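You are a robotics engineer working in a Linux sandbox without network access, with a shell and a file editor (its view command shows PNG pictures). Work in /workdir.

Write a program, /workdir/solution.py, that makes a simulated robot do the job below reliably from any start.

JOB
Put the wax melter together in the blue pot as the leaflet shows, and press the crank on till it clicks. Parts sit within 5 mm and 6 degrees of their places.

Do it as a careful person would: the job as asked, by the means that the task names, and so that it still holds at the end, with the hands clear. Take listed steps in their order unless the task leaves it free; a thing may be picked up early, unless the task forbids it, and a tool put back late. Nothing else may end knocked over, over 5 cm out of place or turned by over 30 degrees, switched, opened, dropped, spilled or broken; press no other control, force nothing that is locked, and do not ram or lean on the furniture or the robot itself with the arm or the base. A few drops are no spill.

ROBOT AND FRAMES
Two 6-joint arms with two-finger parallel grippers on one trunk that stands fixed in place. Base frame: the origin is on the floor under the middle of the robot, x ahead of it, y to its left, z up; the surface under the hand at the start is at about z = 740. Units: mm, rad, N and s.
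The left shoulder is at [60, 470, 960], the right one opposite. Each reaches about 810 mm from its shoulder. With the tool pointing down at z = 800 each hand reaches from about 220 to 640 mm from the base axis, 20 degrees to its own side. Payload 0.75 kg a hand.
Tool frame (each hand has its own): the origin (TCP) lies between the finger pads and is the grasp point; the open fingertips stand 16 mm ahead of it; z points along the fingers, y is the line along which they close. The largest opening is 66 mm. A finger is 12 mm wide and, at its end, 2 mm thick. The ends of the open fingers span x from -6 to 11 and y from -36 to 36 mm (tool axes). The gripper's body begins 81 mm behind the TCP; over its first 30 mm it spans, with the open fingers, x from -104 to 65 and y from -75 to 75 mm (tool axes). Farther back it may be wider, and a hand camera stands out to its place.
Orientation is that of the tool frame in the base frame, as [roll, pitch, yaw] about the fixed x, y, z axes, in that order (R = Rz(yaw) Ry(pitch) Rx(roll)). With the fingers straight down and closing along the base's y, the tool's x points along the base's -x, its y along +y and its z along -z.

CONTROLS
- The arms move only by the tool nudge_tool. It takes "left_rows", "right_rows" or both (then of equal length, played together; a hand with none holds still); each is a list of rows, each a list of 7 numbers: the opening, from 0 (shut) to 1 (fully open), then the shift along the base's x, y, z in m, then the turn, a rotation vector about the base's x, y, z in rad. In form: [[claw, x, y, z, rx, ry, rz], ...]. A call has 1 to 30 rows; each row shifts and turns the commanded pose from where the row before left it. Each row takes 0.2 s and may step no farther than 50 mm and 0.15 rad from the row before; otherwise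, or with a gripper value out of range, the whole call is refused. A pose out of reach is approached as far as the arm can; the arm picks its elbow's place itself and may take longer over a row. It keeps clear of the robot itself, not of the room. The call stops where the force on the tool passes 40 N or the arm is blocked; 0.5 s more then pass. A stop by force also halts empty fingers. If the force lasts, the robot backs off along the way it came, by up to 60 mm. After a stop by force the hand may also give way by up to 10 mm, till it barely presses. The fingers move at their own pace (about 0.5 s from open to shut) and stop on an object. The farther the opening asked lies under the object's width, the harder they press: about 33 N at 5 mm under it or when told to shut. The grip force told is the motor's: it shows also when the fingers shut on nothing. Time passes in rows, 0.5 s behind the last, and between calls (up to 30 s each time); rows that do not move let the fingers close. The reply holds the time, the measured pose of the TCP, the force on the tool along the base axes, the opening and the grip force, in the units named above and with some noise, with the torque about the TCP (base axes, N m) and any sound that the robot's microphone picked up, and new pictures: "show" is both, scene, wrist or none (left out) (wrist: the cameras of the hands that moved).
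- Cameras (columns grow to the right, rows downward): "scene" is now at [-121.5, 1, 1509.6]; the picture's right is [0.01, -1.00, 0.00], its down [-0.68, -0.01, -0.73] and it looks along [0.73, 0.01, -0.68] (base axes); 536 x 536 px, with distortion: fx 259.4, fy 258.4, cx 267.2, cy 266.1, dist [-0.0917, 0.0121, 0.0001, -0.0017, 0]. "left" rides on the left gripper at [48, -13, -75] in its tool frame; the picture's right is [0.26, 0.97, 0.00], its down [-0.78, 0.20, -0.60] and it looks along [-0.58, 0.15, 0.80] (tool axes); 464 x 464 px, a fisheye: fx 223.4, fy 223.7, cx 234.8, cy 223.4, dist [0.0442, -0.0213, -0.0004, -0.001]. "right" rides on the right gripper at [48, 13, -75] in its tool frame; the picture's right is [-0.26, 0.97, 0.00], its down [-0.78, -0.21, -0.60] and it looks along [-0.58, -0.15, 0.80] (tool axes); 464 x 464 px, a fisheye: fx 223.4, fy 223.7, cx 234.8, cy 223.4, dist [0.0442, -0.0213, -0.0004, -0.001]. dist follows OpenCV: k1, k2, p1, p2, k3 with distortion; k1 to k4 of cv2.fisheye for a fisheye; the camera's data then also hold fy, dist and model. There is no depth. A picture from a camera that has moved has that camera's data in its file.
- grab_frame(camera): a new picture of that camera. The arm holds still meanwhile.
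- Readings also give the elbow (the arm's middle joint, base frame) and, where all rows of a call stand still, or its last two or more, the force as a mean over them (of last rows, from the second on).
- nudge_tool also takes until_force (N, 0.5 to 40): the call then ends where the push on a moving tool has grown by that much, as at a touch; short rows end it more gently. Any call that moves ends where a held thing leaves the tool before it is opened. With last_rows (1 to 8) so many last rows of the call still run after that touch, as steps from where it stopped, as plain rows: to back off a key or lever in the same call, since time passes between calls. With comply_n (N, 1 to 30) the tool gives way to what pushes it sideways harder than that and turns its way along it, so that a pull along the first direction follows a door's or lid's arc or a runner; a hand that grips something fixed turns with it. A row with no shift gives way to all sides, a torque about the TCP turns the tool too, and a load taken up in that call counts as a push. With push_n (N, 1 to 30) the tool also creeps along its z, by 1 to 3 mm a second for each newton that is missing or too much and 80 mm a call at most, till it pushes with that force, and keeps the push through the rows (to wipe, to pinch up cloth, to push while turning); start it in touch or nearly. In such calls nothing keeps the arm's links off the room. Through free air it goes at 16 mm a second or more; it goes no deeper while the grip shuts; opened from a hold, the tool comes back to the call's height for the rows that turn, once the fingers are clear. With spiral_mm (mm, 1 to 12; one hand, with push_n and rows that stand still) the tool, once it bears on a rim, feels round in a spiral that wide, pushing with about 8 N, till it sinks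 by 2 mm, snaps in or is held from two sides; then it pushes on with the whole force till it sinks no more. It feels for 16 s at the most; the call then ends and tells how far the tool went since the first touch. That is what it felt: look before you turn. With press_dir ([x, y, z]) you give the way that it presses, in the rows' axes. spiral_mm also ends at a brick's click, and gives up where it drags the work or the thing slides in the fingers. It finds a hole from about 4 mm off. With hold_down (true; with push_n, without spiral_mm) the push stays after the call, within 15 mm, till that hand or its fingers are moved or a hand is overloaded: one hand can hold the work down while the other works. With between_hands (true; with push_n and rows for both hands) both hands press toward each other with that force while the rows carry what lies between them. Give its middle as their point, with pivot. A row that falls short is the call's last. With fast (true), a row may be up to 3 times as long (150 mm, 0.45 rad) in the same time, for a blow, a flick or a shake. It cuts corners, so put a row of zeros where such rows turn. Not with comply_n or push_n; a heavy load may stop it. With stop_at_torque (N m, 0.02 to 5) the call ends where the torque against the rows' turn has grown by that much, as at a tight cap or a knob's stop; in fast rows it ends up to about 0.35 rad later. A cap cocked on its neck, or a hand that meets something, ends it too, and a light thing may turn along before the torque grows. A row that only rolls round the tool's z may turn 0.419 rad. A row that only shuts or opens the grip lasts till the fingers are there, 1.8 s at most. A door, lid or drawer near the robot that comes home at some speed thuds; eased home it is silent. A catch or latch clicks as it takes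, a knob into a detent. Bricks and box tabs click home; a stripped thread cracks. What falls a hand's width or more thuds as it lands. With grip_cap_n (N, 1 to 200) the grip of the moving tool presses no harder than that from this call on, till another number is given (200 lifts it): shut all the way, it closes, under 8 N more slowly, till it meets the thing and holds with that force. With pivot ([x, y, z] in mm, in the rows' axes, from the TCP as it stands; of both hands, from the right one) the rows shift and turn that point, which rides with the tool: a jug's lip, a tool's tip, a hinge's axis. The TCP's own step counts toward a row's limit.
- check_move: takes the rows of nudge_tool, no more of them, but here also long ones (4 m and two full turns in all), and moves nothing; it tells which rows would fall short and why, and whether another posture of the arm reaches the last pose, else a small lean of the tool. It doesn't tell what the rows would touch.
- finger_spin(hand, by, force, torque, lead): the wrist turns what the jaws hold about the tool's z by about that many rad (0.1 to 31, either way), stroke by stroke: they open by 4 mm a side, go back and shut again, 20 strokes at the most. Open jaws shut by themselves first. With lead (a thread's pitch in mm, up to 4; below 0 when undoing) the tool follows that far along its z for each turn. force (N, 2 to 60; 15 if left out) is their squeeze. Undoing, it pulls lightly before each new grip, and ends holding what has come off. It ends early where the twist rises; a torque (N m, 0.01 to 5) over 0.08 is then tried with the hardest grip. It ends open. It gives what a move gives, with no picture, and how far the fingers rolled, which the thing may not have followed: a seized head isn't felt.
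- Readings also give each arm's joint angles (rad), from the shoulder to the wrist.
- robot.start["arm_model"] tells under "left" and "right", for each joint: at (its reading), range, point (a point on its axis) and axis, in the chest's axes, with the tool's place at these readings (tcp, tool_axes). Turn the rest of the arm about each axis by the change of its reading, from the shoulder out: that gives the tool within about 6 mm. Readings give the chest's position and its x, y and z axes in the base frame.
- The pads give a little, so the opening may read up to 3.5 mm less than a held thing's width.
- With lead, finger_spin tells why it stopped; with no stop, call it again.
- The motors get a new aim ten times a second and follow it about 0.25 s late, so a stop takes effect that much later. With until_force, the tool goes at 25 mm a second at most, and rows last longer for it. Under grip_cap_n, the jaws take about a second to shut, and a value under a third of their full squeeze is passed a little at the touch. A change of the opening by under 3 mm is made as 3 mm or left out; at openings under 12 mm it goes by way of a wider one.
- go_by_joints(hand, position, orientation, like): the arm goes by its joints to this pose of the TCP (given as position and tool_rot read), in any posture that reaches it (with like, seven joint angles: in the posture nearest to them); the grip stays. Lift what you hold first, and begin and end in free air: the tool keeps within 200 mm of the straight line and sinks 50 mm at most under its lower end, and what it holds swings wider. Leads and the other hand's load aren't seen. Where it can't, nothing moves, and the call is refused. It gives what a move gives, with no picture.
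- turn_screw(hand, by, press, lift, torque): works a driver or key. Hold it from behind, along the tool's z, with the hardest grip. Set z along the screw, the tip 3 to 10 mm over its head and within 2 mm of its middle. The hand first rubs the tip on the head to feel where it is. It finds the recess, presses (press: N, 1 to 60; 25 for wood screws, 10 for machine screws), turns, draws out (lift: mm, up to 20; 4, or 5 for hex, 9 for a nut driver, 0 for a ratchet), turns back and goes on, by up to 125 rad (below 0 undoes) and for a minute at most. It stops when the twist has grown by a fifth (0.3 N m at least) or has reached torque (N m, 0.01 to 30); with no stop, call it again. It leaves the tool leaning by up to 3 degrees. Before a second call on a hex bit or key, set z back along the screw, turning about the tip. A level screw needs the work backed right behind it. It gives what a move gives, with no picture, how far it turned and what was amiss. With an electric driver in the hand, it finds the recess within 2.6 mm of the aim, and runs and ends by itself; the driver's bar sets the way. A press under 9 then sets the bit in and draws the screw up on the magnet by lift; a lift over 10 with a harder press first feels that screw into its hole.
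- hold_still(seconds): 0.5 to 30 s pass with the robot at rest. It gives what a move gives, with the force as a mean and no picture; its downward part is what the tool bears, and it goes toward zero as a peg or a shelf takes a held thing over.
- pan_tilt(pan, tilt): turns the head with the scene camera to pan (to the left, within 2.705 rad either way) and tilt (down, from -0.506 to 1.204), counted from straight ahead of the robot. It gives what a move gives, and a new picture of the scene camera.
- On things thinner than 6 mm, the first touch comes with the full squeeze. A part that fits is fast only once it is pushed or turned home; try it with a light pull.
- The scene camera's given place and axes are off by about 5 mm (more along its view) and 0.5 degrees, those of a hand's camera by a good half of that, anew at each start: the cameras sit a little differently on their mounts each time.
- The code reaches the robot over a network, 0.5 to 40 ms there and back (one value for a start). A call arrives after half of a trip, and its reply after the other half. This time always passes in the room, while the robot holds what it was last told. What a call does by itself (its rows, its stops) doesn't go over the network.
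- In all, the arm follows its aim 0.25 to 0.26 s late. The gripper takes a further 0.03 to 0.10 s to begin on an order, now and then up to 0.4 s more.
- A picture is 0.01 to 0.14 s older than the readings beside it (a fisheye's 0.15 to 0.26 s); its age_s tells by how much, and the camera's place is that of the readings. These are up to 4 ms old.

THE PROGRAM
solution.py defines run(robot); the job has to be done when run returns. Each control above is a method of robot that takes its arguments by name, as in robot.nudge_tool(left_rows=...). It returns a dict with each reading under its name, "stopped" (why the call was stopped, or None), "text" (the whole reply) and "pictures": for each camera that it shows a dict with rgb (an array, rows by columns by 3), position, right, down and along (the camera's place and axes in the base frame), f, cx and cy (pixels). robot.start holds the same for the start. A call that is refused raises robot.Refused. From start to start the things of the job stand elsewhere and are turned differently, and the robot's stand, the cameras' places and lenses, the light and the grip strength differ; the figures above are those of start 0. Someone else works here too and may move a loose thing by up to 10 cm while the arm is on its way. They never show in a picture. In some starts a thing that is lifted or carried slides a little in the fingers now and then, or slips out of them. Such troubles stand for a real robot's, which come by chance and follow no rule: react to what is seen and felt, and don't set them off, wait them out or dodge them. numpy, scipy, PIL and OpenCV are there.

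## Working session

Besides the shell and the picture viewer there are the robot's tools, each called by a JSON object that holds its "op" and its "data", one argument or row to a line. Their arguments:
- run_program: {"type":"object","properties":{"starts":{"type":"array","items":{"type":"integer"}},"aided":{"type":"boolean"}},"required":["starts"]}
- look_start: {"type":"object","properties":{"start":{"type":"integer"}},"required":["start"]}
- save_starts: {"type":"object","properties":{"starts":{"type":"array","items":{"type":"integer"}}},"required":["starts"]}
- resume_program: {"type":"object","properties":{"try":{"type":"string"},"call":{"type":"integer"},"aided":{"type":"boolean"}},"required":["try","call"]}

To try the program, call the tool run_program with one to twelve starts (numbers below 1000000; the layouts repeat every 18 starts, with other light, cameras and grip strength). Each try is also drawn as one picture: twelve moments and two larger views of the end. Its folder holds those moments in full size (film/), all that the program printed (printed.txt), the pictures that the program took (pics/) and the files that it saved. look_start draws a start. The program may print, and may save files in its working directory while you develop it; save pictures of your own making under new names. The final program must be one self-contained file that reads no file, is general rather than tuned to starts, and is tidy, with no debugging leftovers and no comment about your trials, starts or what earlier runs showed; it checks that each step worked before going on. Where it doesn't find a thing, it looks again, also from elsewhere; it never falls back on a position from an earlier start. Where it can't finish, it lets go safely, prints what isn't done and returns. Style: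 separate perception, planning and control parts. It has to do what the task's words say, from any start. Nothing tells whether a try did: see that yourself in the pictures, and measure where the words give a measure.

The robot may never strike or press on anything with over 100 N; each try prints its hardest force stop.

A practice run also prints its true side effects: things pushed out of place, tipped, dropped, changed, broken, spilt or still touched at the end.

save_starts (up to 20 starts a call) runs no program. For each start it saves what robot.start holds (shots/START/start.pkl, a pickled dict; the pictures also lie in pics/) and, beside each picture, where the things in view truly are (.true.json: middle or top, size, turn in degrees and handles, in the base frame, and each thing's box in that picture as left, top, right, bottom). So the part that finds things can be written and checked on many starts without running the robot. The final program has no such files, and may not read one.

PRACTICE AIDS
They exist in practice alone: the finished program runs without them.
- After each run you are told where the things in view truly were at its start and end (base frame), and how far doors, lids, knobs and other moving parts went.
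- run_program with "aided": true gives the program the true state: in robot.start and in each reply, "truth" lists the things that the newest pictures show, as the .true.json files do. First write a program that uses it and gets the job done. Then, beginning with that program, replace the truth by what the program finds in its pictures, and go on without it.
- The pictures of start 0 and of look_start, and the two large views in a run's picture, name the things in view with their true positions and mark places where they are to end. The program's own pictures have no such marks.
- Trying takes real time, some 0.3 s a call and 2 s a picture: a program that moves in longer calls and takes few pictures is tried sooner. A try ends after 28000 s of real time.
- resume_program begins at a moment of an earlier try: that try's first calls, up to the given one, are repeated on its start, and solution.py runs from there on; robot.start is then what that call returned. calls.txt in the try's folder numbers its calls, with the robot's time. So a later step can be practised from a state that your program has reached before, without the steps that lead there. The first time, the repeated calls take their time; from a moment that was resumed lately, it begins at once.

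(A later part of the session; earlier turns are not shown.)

```bash
cd /workdir && cat src/a_geometry.py src/b_solids.py src/c_shapes.py
```

```text
"""Put the wax melter together in the blue pot.

The file has five parts: geometry, the shapes of the things, perception,
control and planning.  Lengths are in mm, angles in rad, and a pose is a 4 x 4
matrix in the base frame unless something else is said.
"""
import collections
import contextlib
import functools
import itertools
import math

import cv2
import numpy as np
from scipy.spatial import ConvexHull, cKDTree
from scipy.spatial.transform import Rotation

# =============================================================================
# Geometry
# =============================================================================

DEG = math.pi / 180
TABLE_Z = 740.0
TRAY_Z = TABLE_Z + 4.0
SIDE = {"left": 1.0, "right": -1.0}
SHOULDER = {hand: np.array([60.0, 470.0 * s, 960.0]) for hand, s in SIDE.items()}
ELBOW_OFFSET, UPPER_ARM, FOREARM, HAND_LENGTH = 59.5, 300.0, 300.0, 199.75
MIDDLE_POSTURE = np.array([0.5, 0.3, 1.4, 0.0, 1.4, 0.0])
FULL_OPENING = 66.0


def shift(x=0.0, y=0.0, z=0.0):
    return np.array([[1, 0, 0, x], [0, 1, 0, y], [0, 0, 1, z], [0, 0, 0, 1.0]])


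def turn_x(angle):
    c, s = math.cos(angle), math.sin(angle)
    return np.array([[1, 0, 0, 0], [0, c, -s, 0], [0, s, c, 0], [0, 0, 0, 1.0]])


def turn_y(angle):
    c, s = math.cos(angle), math.sin(angle)
    return np.array([[c, 0, s, 0], [0, 1, 0, 0], [-s, 0, c, 0], [0, 0, 0, 1.0]])


def turn_z(angle):
    c, s = math.cos(angle), math.sin(angle)
    return np.array([[c, -s, 0, 0], [s, c, 0, 0], [0, 0, 1, 0], [0, 0, 0, 1.0]])


def pose_of(position, axes):
    pose = np.eye(4)
    pose[:3, :3], pose[:3, 3] = axes, position
    return pose


def motion(six):
    """The pose for a shift and a rotation vector."""
    return pose_of(six[:3], cv2.Rodrigues(np.array(six[3:], float))[0])


def inverse(pose):
    return pose_of(-pose[:3, 3] @ pose[:3, :3], pose[:3, :3].T)


def apply(pose, points):
    return np.asarray(points, float) @ pose[:3, :3].T + pose[:3, 3]


def difference(start, end):
    """The shift and rotation vector, in base axes, from one pose to another."""
    turn = Rotation.from_matrix(end[:3, :3] @ start[:3, :3].T).as_rotvec()
    return np.concatenate([end[:3, 3] - start[:3, 3], turn])


def displaced(pose, six):
    """The pose shifted, and turned about its own origin, in base axes."""
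    return pose_of(pose[:3, 3] + six[:3], motion(six)[:3, :3] @ pose[:3, :3])


def spun(pose, angle):
    return displaced(pose, np.array([0, 0, 0, 0, 0, angle]))


def raised(pose, height):
    return shift(z=height) @ pose


def at_height(pose, z):
    return raised(pose, z - pose[2, 3])


def length(vectors):
    return np.linalg.norm(vectors, axis=-1)


def unit(vectors):
    return vectors / (length(vectors)[..., None] + 1e-12)


def wrapped(angle, period=2 * math.pi):
    return (angle + period / 2) % period - period / 2


def bearing(vector):
    return math.atan2(vector[1], vector[0])


def yaw_of(pose):
    return bearing(pose[:2, 0])


def tilt_of(pose):
    return math.acos(np.clip(pose[2, 2], -1, 1))


def is_lying(pose):
    return tilt_of(pose) > 0.5


def upright(pose):
    return shift(*pose[:3, 3]) @ turn_z(yaw_of(pose))


def tool_pose(position, heading, lean=0.0):
    """Fingers down, the camera looking along heading, the tips leant that way."""
    return shift(*position) @ turn_z(heading) @ turn_y(math.pi - lean)


def outward(hand, point):
    """The bearing of a point from a shoulder."""
    return bearing(np.asarray(point[:2]) - SHOULDER[hand][:2])


def forward_kinematics(hand, q):
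    s = -SIDE[hand]
    return (shift(*SHOULDER[hand]) @ turn_z(s * q[0]) @ turn_y(q[1])
            @ shift(ELBOW_OFFSET, 0, UPPER_ARM) @ turn_y(q[2]) @ shift(z=FOREARM)
            @ turn_z(s * q[3]) @ turn_y(q[4]) @ turn_z(s * q[5]) @ shift(z=HAND_LENGTH))


def inverse_kinematics(hand, pose):
    """Joint angles with the elbow up and the wrist bent down; None out of reach."""
    wrist = pose[:3, 3] - HAND_LENGTH * pose[:3, 2] - SHOULDER[hand]
    upper, kink = math.hypot(ELBOW_OFFSET, UPPER_ARM), math.atan2(ELBOW_OFFSET, UPPER_ARM)
    cosine = (wrist @ wrist - upper ** 2 - FOREARM ** 2) / (2 * upper * FOREARM)
    if abs(cosine) > 1.002:
        return None
    bend, waist = math.acos(np.clip(cosine, -1, 1)), bearing(wrist)
    shoulder = (math.atan2(length(wrist[:2]), wrist[2]) - kink
                - math.atan2(FOREARM * math.sin(bend), upper + FOREARM * math.cos(bend)))
    m = (turn_z(waist) @ turn_y(shoulder + bend + kink)).T @ pose
    s = -SIDE[hand]
    return np.array([s * waist, shoulder, bend + kink, s * math.atan2(m[1, 2], m[0, 2]),
                     math.acos(np.clip(m[2, 2], -1, 1)), s * math.atan2(m[2, 1], -m[2, 0])])


# =============================================================================
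# Shapes
# =============================================================================

EDGE_SPACING = 3.0


def line_samples(start, end, spacing=EDGE_SPACING):
    """Rows of (point, tangent) along a straight edge."""
    start, end = np.asarray(start, float), np.asarray(end, float)
    count = int(length(end - start) / spacing)
    share = (np.arange(count) + 0.5) / max(count, 1)
    return np.hstack([start + share[:, None] * (end - start),
                      np.tile(unit(end - start), (count, 1))])


def arc_samples(radius, z, centre=(0.0, 0.0), start=0.0, sweep=2 * math.pi):
    """Rows of (point, tangent) along a level arc."""
    count = int(np.clip(2 * math.pi * radius / EDGE_SPACING, 16, 90) * sweep / (2 * math.pi))
    angle = start + sweep * (np.arange(count) + 0.5) / count
    c, s = np.cos(angle), np.sin(angle)
    return np.column_stack([centre[0] + radius * c, centre[1] + radius * s,
                            np.full(count, z), -s, c, np.zeros(count)])


class Turned:
    """A solid of revolution, given by its outline of (radius, height) corners.

    The corners that soft names are rounded off and show no edge.
    """

    def __init__(self, outline, place=np.eye(4), soft=()):
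        self.outline = np.array(outline, float)
        self.place = place
        self.circles = [arc_samples(r, z) for k, (r, z) in enumerate(self.outline) if r > 0 and k not in soft]

    def edges(self, eye):
        """Its circles, and the flanks that are seen from eye."""
        eye = apply(inverse(self.place), eye)
        curves = list(self.circles)
        for (r0, z0), (r1, z1) in zip(self.outline, self.outline[1:]):
            if z1 - z0 < EDGE_SPACING:
                continue
            cosine = (r0 + (r1 - r0) * (eye[2] - z0) / (z1 - z0)) / (length(eye[:2]) + 1e-9)
            for sign in (-1, 1) if abs(cosine) < 1 else ():
                angle = bearing(eye) + sign * math.acos(cosine)
                c, s = math.cos(angle), math.sin(angle)
                curves.append(line_samples((r0 * c, r0 * s, z0), (r1 * c, r1 * s, z1), 2.0))
        return [np.hstack([apply(self.place, c[:, :3]), c[:, 3:] @ self.place[:3, :3].T])
                for c in curves]

    def cuts(self, eye, points):
        """Which of the sight lines from eye to the points pass through it."""
        local = inverse(self.place)
        eye = apply(local, eye)
        ray = (apply(local, points) - eye)[:, None, :]
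        (r0, z0), (r1, z1) = self.outline[:-1].T, self.outline[1:].T
        rise = np.where(abs(z1 - z0) < 1e-3, 1e-3, z1 - z0)
        slope = (r1 - r0) / rise
        radius, growth = r0 + slope * (eye[2] - z0), slope * ray[..., 2]
        a = (ray[..., :2] ** 2).sum(-1) - growth ** 2
        b = ray[..., :2] @ eye[:2] - radius * growth
        square = b * b - a * (eye[:2] @ eye[:2] - radius ** 2)
        hit = np.zeros(square.shape, bool)
        for sign in (-1, 1):
            t = (-b + sign * np.sqrt(np.maximum(square, 0))) / (a + 1e-12)
            share = (eye[2] + t * ray[..., 2] - z0) / rise
            hit |= (square > 0) & (t > 0) & (t < 1) & (share >= 0) & (share <= 1)
        return hit.any(axis=1)


class Convex:
    """A convex solid, given by its corners and the pairs of them that are edges."""

    def __init__(self, corners, pairs):
        self.corners = np.array(corners, float)
        self.faces = ConvexHull(self.corners).equations
        self.lines = [line_samples(self.corners[i], self.corners[j]) for i, j in pairs]

    def edges(self, eye):
        return self.lines

    def cuts(self, eye, points):
        outside = self.faces[:, :3] @ eye + self.faces[:, 3]
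        rate = (points - eye) @ self.faces[:, :3].T + 1e-12
        t = -outside / rate
        enter = np.where(rate < 0, t, 0).max(axis=1).clip(0, None)
        leave = np.where(rate > 0, t, 1).min(axis=1).clip(None, 1)
        return enter < leave

    def distances(self, points):
        """Roughly how far outside of it the points lie."""
        return (points @ self.faces[:, :3].T + self.faces[:, 3]).max(axis=1)


class Rim:
    """The level outline of a rounded rectangle, which hides nothing."""

    def __init__(self, half_x, half_y, radius, z):
        self.curves = []
        for k, (sx, sy) in enumerate([(1, 1), (-1, 1), (-1, -1), (1, -1)]):
            x, y = sx * (half_x - radius), sy * (half_y - radius)
            self.curves.append(arc_samples(radius, z, (x, y), k * math.pi / 2, math.pi / 2))
            side = ((x, sy * half_y, z), (-x, sy * half_y, z)) if sx == sy else \
                   ((sx * half_x, y, z), (sx * half_x, -y, z))
            self.curves.append(line_samples(*side, 2 * EDGE_SPACING))

    def edges(self, eye):
        return self.curves

    def cuts(self, eye, points):
        return np.zeros(len(points), bool)


def prism(polygon, bottom, top, sides=None):
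    """An upright prism; sides names those of its sides that have edges."""
    n = len(polygon)
    corners = [(x, y, z) for z in (bottom, top) for x, y in polygon]
    sides = range(n) if sides is None else sides
    pairs = [(i + k, (i + 1) % n + k) for i in sides for k in (0, n)]
    return Convex(corners, pairs + [(i, i + n) for i in sides if (i - 1) % n in sides])


def box(xs, ys, zs, sides=None):
    return prism([(xs[0], ys[0]), (xs[1], ys[0]), (xs[1], ys[1]), (xs[0], ys[1])], *zs, sides)


def rod(start, end, radius):
    along = np.subtract(end, start)
    place = shift(*start) @ turn_z(bearing(along)) @ turn_y(math.pi / 2)
    return Turned([(radius, 0), (radius, length(along))], place, soft=(0, 1))


# Each shape stands on z = 0 about its own axis.  Once assembled, x of every
# part points to the pot's post.
POT_RADIUS, POT_HEIGHT, POST_X = 75.0, 85.0, 88.0
PORT_Y, BOSS_Y, KNOB_X = 34.0, -39.0, -54.0
BLOCK_HEIGHT = 32.0
NEEDLE_TURN = -3.0 * DEG
STALKED = ("stirrer", "thermometer")

SHAPES = {
    "tray": [Rim(149.3, 124.7, 25.5, 12.4)],
    "block": [box((-27.5, 27.5), (-85, 85), (0, BLOCK_HEIGHT), ()), Rim(27.6, 85.2, 5.5, BLOCK_HEIGHT)],
    "pot": [Turned([(0, 0), (74.3, 0), (POT_RADIUS, POT_HEIGHT), (72.6, POT_HEIGHT),
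                    (72.6, 5), (0, 5)]),
            Turned([(3.8, 73), (3.8, 131), (2.2, 135), (0, 135)], shift(POST_X)),
            box((75, 96.5), (-8.5, 8.5), (60, 73), (0, 1, 2))]
           + [rod((-20, s * 105, 71), (20, s * 105, 71), 2.5) for s in (-1, 1)]
           + [rod((x, s * 72, 71), (x, s * 98, 71), 2.5) for s in (-1, 1) for x in (-25.3, 25.3)],
    "trivet": [Turned([(69, 0), (69, 14.8), (65.7, 14.8), (65.7, 0)]),
               box((-4.9, 4.9), (-65, 65), (0, 14.2), (1, 3))],
    "wax pot": [Turned([(0, 0), (59.5, 0), (60, 59), (70.5, 59), (70.5, 59.7), (60, 59.7),
                        (60, 94.8), (58.2, 94.8), (58.2, 2), (0, 2)]),
                Turned([(12.7, 2), (12.9, 29.5), (10, 29.5), (5, 20)])],
    "stirrer": [Turned([(0, 0), (4, 0), (4, 141.7), (0, 141.7)]),
                box((-1.2, 1.2), (4, 47), (29.5, 43.5), (1, 2, 3)),
                box((-1.2, 1.2), (-47, -4), (29.5, 43.5), (0, 1, 3))],
    "lid": [Turned([(0, 0), (50, 0), (50, 9.5), (64.1, 9.5), (64.1, 11.5), (0, 11.5)]),
            Turned([(9.9, 11.5), (9.9, 45.6), (4.5, 45.6), (4.5, 11.5)]),
            Turned([(16.7, 11.5), (16.7, 11.51)], shift(y=PORT_Y)),
            Turned([(6.8, 11.5), (6.8, 24.6), (2.5, 24.6)], shift(y=BOSS_Y)),
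            prism([(63, -14), (96, -14), (102, -8), (102, 8), (96, 14), (63, 14)], 9.5, 11.5, range(5)),
            Turned([(5.9, 11.5), (5.9, 11.51)], shift(POST_X))],
    "strainer": [Turned([(0, 0), (12, 0), (15.2, 3.1), (15.2, 20), (20, 20), (20, 31.8), (15, 31.8),
                         (13, 29.3), (13, 2), (0, 2)])],
    "stopper": [Turned([(0, 0), (9.7, 0), (11.7, 8.3), (17, 8.3), (17, 11.4), (7, 11.4), (7, 21.5),
                        (0, 21.5)])],
    "thermometer": [Turned([(0, 0), (2, 0), (2, 58.6), (14.8, 58.6), (14.8, 71.2), (0, 71.2)])],
    "crank": [Turned([(7.7, 9.2), (7.8, 35.7), (0, 35.7)], shift(KNOB_X)),
              box((-61.5, -9), (-6.3, 6.3), (0, 9.2), (0, 2, 3)),
              Turned([(0, 10), (4, 10), (5.1, 0), (9.9, 0), (9.9, 19), (0, 19)])],
}


def ring(radius, z):
    return arc_samples(1.0, z)[::2, :3] * (radius, radius, 1)


# Points that show a known colour from any side.  The first set of each shape
# and its first solid are round about the place where it is sought.
PAINT = {
    "pot": [("blue", ring(66, 75))],
    "wax pot": [("grey", ring(50, 94))],
    "lid": [("grey", ring(56, 11.5)), ("grey", ring(9, 11.5) + (POST_X, 0, 0))],
    "strainer": [("brass", ring(17, 31))],
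    "stopper": [("red", ring(12, 11))],
    "thermometer": [("white", ring(9, 71))],
    "crank": [("red", ring(4, 23) + (KNOB_X, 0, 0)), ("grey", ring(5, 12))],
}

# The turn after which a shape's edges look the same again; 0 for round ones.
SYMMETRY = {"pot": 2 * math.pi, "trivet": math.pi, "wax pot": 0, "stirrer": math.pi, "lid": 2 * math.pi,
            "strainer": 0, "stopper": 0, "thermometer": 0, "crank": 2 * math.pi}

# How each part may rest on a tray or in the wooden block.
POSTURES = {
    "trivet": [shift()], "wax pot": [shift()], "lid": [shift()], "strainer": [shift()],
    "stopper": [shift()], "stirrer": [shift(z=5)], "thermometer": [shift(z=4.5)],
    "crank": [shift(-KNOB_X)] + [shift(z=9) @ turn_x(s * 88 * DEG) @ shift(-KNOB_X, 0, -23) for s in (-1, 1)],
}

# One finger in the tool's frame, with the tip of its pad at y = 0.
FINGER_BLADE = np.array([(9.5, 0, 16), (-0.2, 0, 16), (9.5, 2.8, 16), (-0.2, 2.8, 16),
                         (-24, 6.6, -50), (20.6, 25.8, -39), (20.6, 5.4, -39), (-24, 25, -50)])
FINGER_ROOT = np.array([(x, y, z) for y in (6, 25.5) for x, z in
                        ((20.5, -39), (29, -48), (29.5, -54), (21, -72), (-18, -72), (-23, -50))])
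FINGER = [Convex(FINGER_BLADE, []), Convex(FINGER_ROOT, [])]
PAD = np.array([4.7, 0.0, 11.0])

# The rest of the hand: its body, the camera, the bracket opposite and the wrist.
HAND = [box((-35, 35), (-72, 72), (-125, -74)), box((30, 66), (-30, 30), (-110, -62)),
        box((-104, -30), (-30, 30), (-150, -81)), box((-40, 40), (-40, 40), (-230, -125))]
HAND_CORNERS = np.vstack([solid.corners for solid in HAND]
                         + [(FINGER_BLADE + (0, FULL_OPENING / 2, 0)) * (1, s, 1) for s in (-1, 1)])
```

```bash
cd /workdir && cat src/d_vision.py
```

```text
# =============================================================================
# Perception
# =============================================================================


class Unknown:
    """Numbers that a fit may change, each expected within its spread of zero."""

    def __init__(self, spread):
        self.spread = np.array(spread, float)
        self.value = np.zeros(len(self.spread))


def loose(mm, degrees):
    """An unknown shift and turn, with one spread for all axes or one for each."""
    return Unknown(np.concatenate([np.broadcast_to(mm, 3), np.broadcast_to(degrees, 3) * DEG]))


class ArmErrors:
    """How an arm's tool and camera truly lie, given what its motors read."""

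    def __init__(self, hand):
        self.hand = hand
        self.joints = Unknown(np.array([1.2, 0.5, 1, 3, 2, 2.5]) * DEG)
        self.gains = Unknown(np.full(6, 0.35 * DEG))
        self.flange = loose(1.5, 0.15)
        self.mount = loose(2.5, 0.3)

    def unknowns(self):
        return [self.joints, self.gains, self.flange, self.mount]

    def offsets(self, q):
        return self.joints.value + self.gains.value * (q - MIDDLE_POSTURE)

    def tool(self, q):
        """The tool's true pose at these readings."""
        return forward_kinematics(self.hand, q + self.offsets(q)) @ motion(self.flange.value)

    def angles(self, pose):
        """The readings at which the tool truly has this pose; None out of reach."""
        q = inverse_kinematics(self.hand, pose @ inverse(motion(self.flange.value)))
        return None if q is None else q - self.offsets(q)

    def jacobian(self, q, point):
        """How a point of the tool frame shifts, and the tool turns, with each joint."""
        poses = [self.tool(q + step) @ shift(*point) for step in [0, *np.eye(6) * 1e-5]]
        return np.array([difference(poses[0], pose) for pose in poses[1:]]).T / 1e-5


class Thing:
    """A shape with a pose: in the base frame, or in the tool frame of its holder."""

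    def __init__(self, name, pose, solids=None):
        self.name = name
        self.solids = solids or SHAPES[name]
        self.points = np.vstack([c for s in self.solids for c in s.edges(np.array([999.0, 0, 0]))])[:, :3]
        self.middle = (self.points.min(axis=0) + self.points.max(axis=0)) / 2
        self.radius = length(self.points - self.middle).max() + 3
        self.put(pose)

    def put(self, pose, play=None, holder=None, pivot=None):
        """Take it to lie at pose, give or take play, which turns about pivot."""
        self.holder = holder
        self.play = play or loose((8, 8, 0.2), (0.1, 0.1, 10))
        self.anchor = shift(*(pose[:3, 3] if pivot is None else pivot))
        self.rest = inverse(self.anchor) @ pose

    @property
    def pose(self):
        return self.anchor @ motion(self.play.value) @ self.rest

    @property
    def position(self):
        return self.pose[:3, 3]


def sample(image, pixels):
    pixels = pixels.astype(np.float32)
    return cv2.remap(image, pixels[..., 0], pixels[..., 1], cv2.INTER_LINEAR,
                     borderMode=cv2.BORDER_REPLICATE)


class View:
    """One picture, with the means to tell where a point shows in it."""

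    def __init__(self, picture, errors=None, tool=None, opening=0.0):
        self.lens = picture
        self.errors = errors
        self.hand = errors.hand if errors else None
        self.image = cv2.GaussianBlur((picture["rgb"].astype(np.float32) / 255) ** 0.7, (0, 0), 0.6)
        axes = np.column_stack([picture["right"], picture["down"], picture["along"]])
        self.mount = pose_of(picture["position"], Rotation.from_matrix(axes).as_matrix())
        self.fingers = []
        if errors:
            self.q = inverse_kinematics(self.hand, tool)
            self.mount = inverse(tool) @ self.mount
            self.wobble = loose(0.4, 0.15)
            self.fingers = [finger_thing(self.hand, side, opening) for side in (-1, 1)]
        else:
            self.wobble = loose(6.0, 0.6)

    @property
    def tool(self):
        return self.errors.tool(self.q) @ motion(self.wobble.value)

    def camera(self, holder=None):
        """The camera's pose in the base frame, or in its tool's if holder is given."""
        if not self.errors:
            return self.mount @ motion(self.wobble.value)
        mount = self.mount @ motion(self.errors.mount.value)
        return mount if holder else self.tool @ mount

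    def seen_pose(self, thing):
        return inverse(self.camera(thing.holder)) @ thing.pose

    def pixels(self, points):
        """Where points, given in the camera's frame, show in the picture."""
        x, y, z = np.moveaxis(points, -1, 0)
        k = self.lens["dist"]
        if self.lens["model"] == "fisheye":
            r = np.hypot(x, y) + 1e-9
            angle = np.minimum(np.arctan2(r, z), 1.5)
            a2 = angle * angle
            gain = angle * (1 + a2 * (k[0] + a2 * (k[1] + a2 * (k[2] + a2 * k[3])))) / r
            u, v = x * gain, y * gain
        else:
            x, y = x / np.maximum(z, 1), y / np.maximum(z, 1)
            r2 = x * x + y * y
            gain = 1 + r2 * (k[0] + r2 * (k[1] + r2 * k[4]))
            u = x * gain + 2 * k[2] * x * y + k[3] * (r2 + 2 * x * x)
            v = y * gain + k[2] * (r2 + 2 * y * y) + 2 * k[3] * x * y
        return np.stack([self.lens["f"] * u + self.lens["cx"],
                         self.lens["fy"] * v + self.lens["cy"]], axis=-1)

    def in_frame(self, pixels, margin=5):
        rows, columns = self.image.shape[:2]
        u, v = np.moveaxis(pixels, -1, 0)
        inside = (u > margin) & (v > margin) & (u < columns - margin) & (v < rows - margin)
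        if self.lens["model"] == "fisheye":
            inside &= np.hypot(u - self.lens["cx"], v - self.lens["cy"]) < 1.05 * self.lens["f"]
            inside &= v < 0.86 * rows
        return inside

    def project(self, points, holder=None):
        return self.pixels(apply(inverse(self.camera(holder)), points))

    def colours(self, pixels):
        return sample(self.image, pixels)

    def grain(self):
        """The doubled direction of each edge as a vector, short where the edge is faint."""
        smooth = cv2.GaussianBlur(self.image, (0, 0), 0.9)
        dx, dy = (cv2.Sobel(smooth, -1, *order) / 8 for order in ((1, 0), (0, 1)))
        xx, yy, xy = ((a * b).sum(axis=2) for a, b in ((dx, dx), (dy, dy), (dx, dy)))
        return np.dstack([xx - yy, 2 * xy]) / (xx + yy + 0.02 ** 2)[..., None]

    def hidden(self, points, things):
        """Which points, given in the camera's frame, lie behind things or fingers."""
        rays = unit(points)
        ends = points - 1.2 * rays
        hidden = np.zeros(len(points), bool)
        for thing in self.fingers + [t for t in things if t.holder in (None, self.hand)]:
            pose = self.seen_pose(thing)
            near = ~hidden & (length(np.cross(rays, apply(pose, thing.middle))) < thing.radius)
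            if near.any():
                back = inverse(pose)
                local = apply(back, ends[near])
                hidden[near] = np.any([s.cuts(back[:3, 3], local) for s in thing.solids], axis=0)
        return hidden


def finger_thing(hand, side, opening):
    blade = Convex(FINGER_BLADE * (1, side, 1), [(0, 1), (1, 4), (2, 5)])
    thing = Thing("finger", np.eye(4), [blade, Convex(FINGER_ROOT * (1, side, 1), [])])
    thing.radius = 120.0
    thing.put(shift(y=side * opening / 2), holder=hand)
    return thing


def coolness(colours):
    """Above zero for blue and teal, below for wood."""
    return (colours[..., 2] - colours[..., 0]) / (colours[..., 2] + colours[..., 0] + 0.1)


class Outline:
    """The edges of one thing that one view should show, and where it does show them."""

    STEP = 0.5

    def __init__(self, view, thing, others):
        self.view, self.thing = view, thing
        pose = view.seen_pose(thing)
        curves = [c for solid in thing.solids for c in solid.edges(inverse(pose)[:3, 3])]
        rows = np.vstack(curves)
        curve = np.repeat(np.arange(len(curves)), [len(c) for c in curves])
        points = apply(pose, rows[:, :3])
        pixels = view.pixels(points)
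        along = view.pixels(apply(pose, rows[:, :3] + 0.1 * rows[:, 3:])) - pixels
        keep = view.in_frame(pixels)
        if thing not in view.fingers:
            keep[keep] = ~view.hidden(points[keep], {thing, *others})
        self.points, self.pixels, self.curve = rows[keep, :3], pixels[keep], curve[keep]
        self.along = unit(along[keep])
        self.across = self.along[:, ::-1] * (-1, 1)
        self.weight = np.minimum(length(along[keep]) * 10 * EDGE_SPACING / 3, 1)

    def __len__(self):
        return len(self.points)

    def profiles(self, reach):
        """Offsets across the edges, and the colours found there."""
        offsets = np.arange(-reach - 1.5, reach + 1.51, self.STEP)
        line = self.pixels[:, None] + offsets[:, None] * self.across[:, None]
        colours = sum(self.view.colours(line + s * self.along[:, None]) for s in (-1, 0, 1)) / 3
        return offsets[2:-2], colours

    def match(self, reach, by_tint=False):
        """Seek each edge within reach pixels; by_tint seeks a step from teal to wood."""
        offsets, colours = self.profiles(reach)
        if by_tint:
            cool = np.clip(coolness(colours), -0.03, 0.15)
            slope = cool[:, :-4] - cool[:, 4:]
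        else:
            slope = length(colours[:, 3:-1] - colours[:, 1:-3])
        peak = (slope[:, 1:-1] >= slope[:, :-2]) & (slope[:, 1:-1] > slope[:, 2:])
        nearness = np.exp(-0.5 * (offsets[1:-1] / (0.6 * reach)) ** 2)
        best = 1 + (peak * slope[:, 1:-1] * nearness).argmax(axis=1)
        rows = np.arange(len(self))
        before, top, after = (slope[rows, best + k] for k in (-1, 0, 1))
        fraction = 0.5 * (before - after) / np.minimum(before - 2 * top + after, -1e-9)
        offset = offsets[best] + self.STEP * np.clip(fraction, -0.5, 0.5)
        self.found = self.pixels + offset[:, None] * self.across
        self.contrast = peak[rows, best - 1] * np.clip((top - 0.008) / 0.025, 0, 1)
        self.trust = self.weight * self.contrast * np.where(self.crowded(), 0.2, 1)

    def crowded(self):
        """Which edges run so near to another one that the two blur together."""
        i, j = cKDTree(self.pixels).query_pairs(5.0, output_type="ndarray").T
        gap = abs(((self.pixels[i] - self.pixels[j]) * self.across[i]).sum(axis=1))
        parallel = abs((self.across[i] * self.across[j]).sum(axis=1)) > 0.9
        close = parallel & (self.curve[i] != self.curve[j]) & (gap > 0.6) & (gap < 3.0)
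        return np.isin(np.arange(len(self)), np.concatenate([i[close], j[close]]))

    def misses(self, pose=None):
        """How many pixels each edge of the shape lies from the one that was found."""
        pose = self.view.seen_pose(self.thing) if pose is None else pose
        return ((self.view.pixels(apply(pose, self.points)) - self.found) * self.across).sum(axis=1)

    def unknowns(self):
        errors = self.view.errors
        if self.thing.holder:
            return [self.thing.play, errors.mount]
        return [self.thing.play, self.view.wobble] + (errors.unknowns() if errors else [])


def outlines_of(views, things, others):
    every = (Outline(view, thing, others) for view in views for thing in things
             if thing.holder in (None, view.hand))
    return [outline for outline in every if len(outline) > 3]


def adjust(outlines, unknowns, tolerance):
    """One robust Gauss-Newton step that lays the outlines on their matches."""
    ends = np.cumsum([len(u.value) for u in unknowns])
    columns = {u: np.arange(end - len(u.value), end) for u, end in zip(unknowns, ends)}
    spread = np.concatenate([u.spread for u in unknowns])
    now = np.concatenate([u.value for u in unknowns]) / spread
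    blocks = []
    for outline in outlines:
        free = [u for u in outline.unknowns() if u in columns]
        miss, slopes = outline.misses(), []
        for unknown in free:
            for k, size in enumerate(unknown.spread):
                unknown.value[k] += 1e-3 * size
                slopes.append((outline.misses() - miss) / 1e-3)
                unknown.value[k] -= 1e-3 * size
        if free:
            index = np.concatenate([columns[u] for u in free])
            blocks.append((index, np.array(slopes).T, miss, outline.trust))
    step = np.zeros(len(now))
    for _ in range(4):
        matrix, vector = np.eye(len(now)), now.copy()
        for index, slopes, miss, trust in blocks:
            left = (miss + slopes @ step[index]) / tolerance
            weighted = slopes.T * (trust / (1 + left ** 2) ** 1.5 / tolerance ** 2)
            matrix[np.ix_(index, index)] += weighted @ slopes
            vector[index] += weighted @ miss
        step = -np.linalg.solve(matrix, vector)
    for unknown, index in columns.items():
        unknown.value += step[index] * unknown.spread


def fit(views, things, unknowns, others=(), reaches=(6, 4, 3, 2, 2), by_tint=False, fingers=False):
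    """Change the unknowns till the things' edges lie on those in the views."""
    for reach in reaches:
        outlines = outlines_of(views, things, [*things, *others])
        if fingers:
            outlines += [o for view in views for o in outlines_of([view], view.fingers, [])]
        for outline in outlines:
            outline.match(reach, by_tint)
        adjust(outlines, unknowns, max(0.35 * reach, 0.7))


def agreement(views, thing, others=()):
    """The share of a thing's edges that the views show where they should be."""
    good, total = 0.0, 8.0
    for outline in outlines_of(views, [thing], others):
        outline.match(4)
        good += (outline.weight * outline.contrast * np.exp(-0.5 * (outline.misses() / 1.2) ** 2)).sum()
        total += outline.weight.sum()
    return good / total
```

```bash
cd /workdir && cat src/e_search.py
```

```text
def has_colour(colours, name):
    hue, saturation, value = np.moveaxis(cv2.cvtColor(colours, cv2.COLOR_RGB2HSV), -1, 0)
    if name in ("grey", "white"):
        return (saturation < 0.25) & (value > (0.6 if name == "white" else 0))
    middle, width, least = {"teal": (185, 21, 0.2), "blue": (222, 14, 0.35),
                            "red": (355, 18, 0.25), "brass": (60, 25, 0.3)}[name]
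    return (abs(wrapped(hue - middle, 360)) < width) & (saturation > least)


def grid(*spans):
    """All combinations of steps, for each axis given as (half width, step)."""
    axes = [np.arange(-int(half / step), int(half / step) + 1) * step for half, step in spans]
    points = np.array(list(itertools.product(*axes)), float)
    return np.pad(points, ((0, 0), (0, 3 - len(spans))))


def edge_scores(outline, shifts):
    """How well the picture's edges run along an outline, for each shift of its thing."""
    view, thing = outline.view, outline.thing
    some = np.unique(np.linspace(0, len(outline) - 1, 90).astype(int))
    pixels = view.project(apply(thing.pose, outline.points[some]) + shifts[:, None], thing.holder)
    x, y = outline.across[some].T
    along = (sample(view.grain, pixels) * np.column_stack([x * x - y * y, 2 * x * y])).sum(axis=2)
    return along @ outline.weight[some] / outline.weight[some].sum()


def paint_scores(views, thing, others, shifts):
    """The share of a thing's painted points that show their colour, for each shift."""
    shares = []
    for colour, points in PAINT.get(thing.name, [])[:len(thing.solids)]:
        good, total = np.full(len(shifts), 0.5), 1
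        for view in views:
            seen = apply(view.seen_pose(thing), points)
            clear = view.in_frame(view.pixels(seen)) & ~view.hidden(seen, set(others) - {thing})
            if clear.any():
                spots = apply(thing.pose, points[clear]) + shifts[:, None]
                good += has_colour(view.colours(view.project(spots, thing.holder)), colour).sum(axis=1)
                total += clear.sum()
        shares.append(good / total)
    return np.mean(shares, axis=0) if shares else np.ones(len(shifts))


def shift_scores(views, things, shifts, others):
    """How well things, the first one's colour included, fit the views after each shift."""
    good, total = np.zeros(len(shifts)), 10.0
    for outline in outlines_of(views, things, others):
        good += edge_scores(outline, shifts) * outline.weight.sum()
        total += outline.weight.sum()
    return (good / total + 0.3) * (paint_scores(views, things[0], others, shifts) + 0.3)


def best_shift(views, thing, pose, shifts, others):
    """The score and the pose of the best fitting of the shifts from a pose."""
    thing.put(pose, holder=thing.holder)
    scores = shift_scores(views, [thing], shifts, others)
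    return scores.max(), shift(*shifts[scores.argmax()]) @ pose


def best_pose(views, thing, poses, others, shifts=np.zeros((1, 3))):
    """The best fitting of some poses and of the shifts from them."""
    return max((best_shift(views, thing, pose, shifts, others) for pose in poses), key=lambda find: find[0])[1]


def strongest(finds, count, apart):
    """The poses of the best of the (score, pose) pairs that lie apart from each other."""
    chosen = []
    for _, pose in sorted(finds, key=lambda find: -find[0]):
        gaps = (length(difference(pose, other) * (1, 1, 1, 50, 50, 50)) for other in chosen)
        if len(chosen) < count and all(gap > apart for gap in gaps):
            chosen.append(pose)
    return chosen


def likeness(views, thing, others=()):
    """How well a thing's edges and colours show where it is taken to be, 0 to 1."""
    paint = paint_scores(views, thing, others, np.zeros((1, 3)))[0]
    return agreement(views, thing, others) * min(1.0, 0.3 + paint)


def turns_near(thing, reach):
    """Its pose at each degree within reach, if its edges tell how it is turned."""
    reach = reach if SYMMETRY[thing.name] or is_lying(thing.pose) else 0
    return [spun(thing.pose, degrees * DEG) for degrees in sorted(range(-reach, reach + 1), key=abs)]


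def leans_near(thing):
    """Its pose at each lean that a loose socket for its foot allows."""
    leans = sorted(grid((7 * DEG, 1.4 * DEG), (7 * DEG, 1.4 * DEG)), key=length)[:80]
    return [displaced(upright(thing.pose), np.pad(lean, (3, 0))) for lean in leans]


def loosen(thing, pose, mm, height, tilt):
    """Put a resting thing at pose, with some play in the ways that it can move."""
    if is_lying(pose):
        thing.put(pose, loose((mm, mm, 1.5), 5), pivot=apply(pose, thing.middle))
    else:
        tilt = max(tilt, 3 * (thing.name in STALKED))
        thing.put(pose, loose((mm, mm, height), (tilt, tilt, 3 if SYMMETRY[thing.name] else 0.01)))


def track(views, thing, others):
    """Fit a resting thing that is within a centimetre of its pose; returns its likeness."""
    thing.put(best_pose(views, thing, [thing.pose], others, grid((12, 1.5), (12, 1.5))))
    loosen(thing, best_pose(views, thing, turns_near(thing, 9), others, grid((3, 1), (3, 1))), 3, 0.7, 0.3)
    fit(views, [thing], [thing.play], others)
    return likeness(views, thing, others)


def track_stack(views, things, heights, others):
    """Fit things that rest on one another at known heights: as one, then each by itself."""
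    for thing, z in zip(things, heights):
        thing.put(at_height(upright(thing.pose), z))
    shifts = grid((10.5, 1.5), (10.5, 1.5))
    moved = shift(*shifts[shift_scores(views, things, shifts, others).argmax()])
    together, pivot = loose((3, 3, 2), (0.3, 0.3, 2)), things[0].position + (0, 0, POT_HEIGHT)
    for thing in things:
        thing.put(moved @ thing.pose, together, pivot=pivot)
    fit(views, things, [together], others, (5, 3, 2))
    for thing in things:
        if thing.name == "stirrer" and thing is things[-1]:
            thing.put(best_pose(views, thing, leans_near(thing), others))
        reach = 15 if thing is things[-1] else 4
        loosen(thing, best_pose(views, thing, turns_near(thing, reach), others), 2, 0.7, 0.4)
    fit(views, things, [thing.play for thing in things], others, (4, 3, 2, 2))


def track_held(view, thing, others):
    """Fit a thing in the fingers, where it may have slid or swung; returns its likeness."""
    swings = [shift(*PAD) @ turn_y(degrees * DEG) @ shift(*-PAD) @ thing.pose for degrees in range(-24, 25, 3)]
    starts = [(0.06, thing.pose), (0, best_pose([view], thing, swings, others, grid((9, 1.5), (1, 1), (12, 1.5))))]
    finds = []
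    for favour, pose in starts:
        thing.put(pose, loose((2, 0.7, 2), (2, 3, 2)), view.hand, PAD)
        fit([view], [thing], [thing.play], others, (8, 6, 4, 3, 2))
        finds.append((likeness([view], thing, others) + favour, thing.pose))
    thing.put(max(finds, key=lambda find: find[0])[1], holder=view.hand)
    return likeness([view], thing, others)


def seek(views, name, postures, centre, radius, others=()):
    """Search a square of the table for a thing; returns its likeness and the thing.

    Its round part is sought first, tile by tile, and then its turn.
    """
    tile, finds = 50.0, []
    for posture in postures:
        key = Thing(name, posture, SHAPES[name][:1])
        spots = [best_shift(views, key, shift(*centre[:2]) @ shift(*corner) @ posture,
                            grid((tile / 2, 2.5), (tile / 2, 2.5)), others)
                 for corner in grid((radius + tile / 2, tile), (radius + tile / 2, tile))]
        top = max(score for score, _ in spots)
        for spot in strongest([s for s in spots if s[0] > 0.8 * top], 2, 20):
            finds += [best_shift(views, Thing(name, spot), spot @ inverse(posture) @ turn_z(yaw) @ posture,
                                 grid((6, 2), (6, 2)), others)
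                      for yaw in np.arange(0, SYMMETRY[name] or DEG, 6 * DEG)]
    things = [Thing(name, pose) for pose in strongest(finds, 3, 12)]
    return max(((track(views, thing, others), thing) for thing in things), key=lambda find: find[0])


def patches(view, colour, z, least_area):
    """The outlines, on the level z, of the large patches of a colour."""
    step = 3.0
    x, y = np.meshgrid(np.arange(120, 950, step), np.arange(-800, 800, step))
    pixels = view.project(np.dstack([x, y, np.full_like(x, z)]))
    mask = (has_colour(view.colours(pixels), colour) & view.in_frame(pixels)).astype(np.uint8)
    mask = cv2.morphologyEx(mask, cv2.MORPH_OPEN, np.ones((3, 3), np.uint8))
    mask = cv2.morphologyEx(mask, cv2.MORPH_CLOSE, np.ones((7, 7), np.uint8))
    contours = cv2.findContours(mask, cv2.RETR_EXTERNAL, cv2.CHAIN_APPROX_NONE)[0]
    hulls = [(cv2.convexHull(c)[:, 0] * step + (120, -800)).astype(np.float32) for c in contours]
    return sorted((h for h in hulls if cv2.contourArea(h) > least_area), key=cv2.contourArea)[::-1]


def find_trays(view):
    """The teal trays that the head's camera sees, from left to right."""
    trays = []
    for patch in patches(view, "teal", TABLE_Z + 12, 45000)[:2]:
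        centre, (width, depth), angle = cv2.minAreaRect(patch)
        tray = Thing("tray", shift(*centre, TABLE_Z) @ turn_z((angle + 90 * (depth > width)) * DEG))
        fit([view], [tray], [tray.play], reaches=(4, 3, 2), by_tint=True)
        trays.append(tray)
    return sorted(trays, key=lambda tray: -tray.position[1])


def find_pot(view):
    """The blue pot as the head's camera sees it, or None."""
    for patch in patches(view, "blue", TABLE_Z + POT_HEIGHT / 2, 9000)[:1]:
        return seek([view], "pot", [shift(z=TABLE_Z)], cv2.minAreaRect(patch)[0], 20)[1]
    return None


def find_block(views, stirrer, thermometer, others):
    """The wooden block in which these two stand."""
    line = unit((thermometer.position - stirrer.position)[:2])
    block = Thing("block", shift(*(stirrer.position[:2] + 30 * line), TRAY_Z) @ turn_z(bearing(line) + math.pi / 2))
    fit(views, [block], [block.play], others)
    return block


def has_strayed(view, pot):
    """Whether the head's camera shows the pot's blue beside the place where it should be."""
    regions = []
    for margin in (16, 110):
        corners = view.project(pot.position + np.vstack([ring(POT_RADIUS + margin, z) for z in (0, POT_HEIGHT)]))
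        hull = cv2.convexHull(np.round(corners).astype(np.int32))
        regions.append(cv2.fillConvexPoly(np.zeros(view.image.shape[:2], np.uint8), hull, 1))
    stray = has_colour(view.image, "blue") * (regions[1] - regions[0])
    return cv2.morphologyEx(stray, cv2.MORPH_OPEN, np.ones((3, 3), np.uint8)).sum() > 60


def calibrate_mount(views):
    """Find how a hand's camera sits from where the fingers show in its pictures."""
    shifts = grid((8, 1), (8, 1), (8, 2))
    scores = sum(edge_scores(outline, shifts) for view in views
                 for outline in outlines_of([view], view.fingers, []))
    mount = views[0].errors.mount
    mount.value[:3] -= shifts[scores.argmax()] @ views[0].mount[:3, :3]
    fit(views, [], [mount], reaches=(4, 3, 2), fingers=True)


def read_dial(views, thermometer):
    """Turn the thermometer's pose as its red needle shows."""
    angles = np.arange(0, 360, 1.5) * DEG
    radii = np.arange(3.0, 9.6, 0.5)
    spokes = np.dstack([-np.outer(np.sin(angles), radii), np.outer(np.cos(angles), radii),
                        np.full((len(angles), len(radii)), 71.2)])
    redness = np.zeros(len(angles))
    for view in views:
        seen = apply(view.seen_pose(thermometer), spokes)
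        red, green, blue = np.moveaxis(view.colours(view.pixels(seen)), -1, 0)
        clear = ~view.hidden(seen.reshape(-1, 3), []).reshape(red.shape) & (red > 0.6 * red.max())
        tint = red - 0.6 * (green + blue)
        if clear.any():
            redness += ((tint - np.median(tint[clear])) * clear).sum(axis=1) / length(seen[0, 0]) ** 2
    around = wrapped(angles - angles[redness.argmax()])
    weight = np.maximum(redness - 0.5 * redness.max(), 0) * (abs(around) < 0.5)
    needle = angles[redness.argmax()] + around @ weight / (weight.sum() + 1e-12)
    thermometer.put(thermometer.pose @ turn_z(needle - NEEDLE_TURN), holder=thermometer.holder)
```

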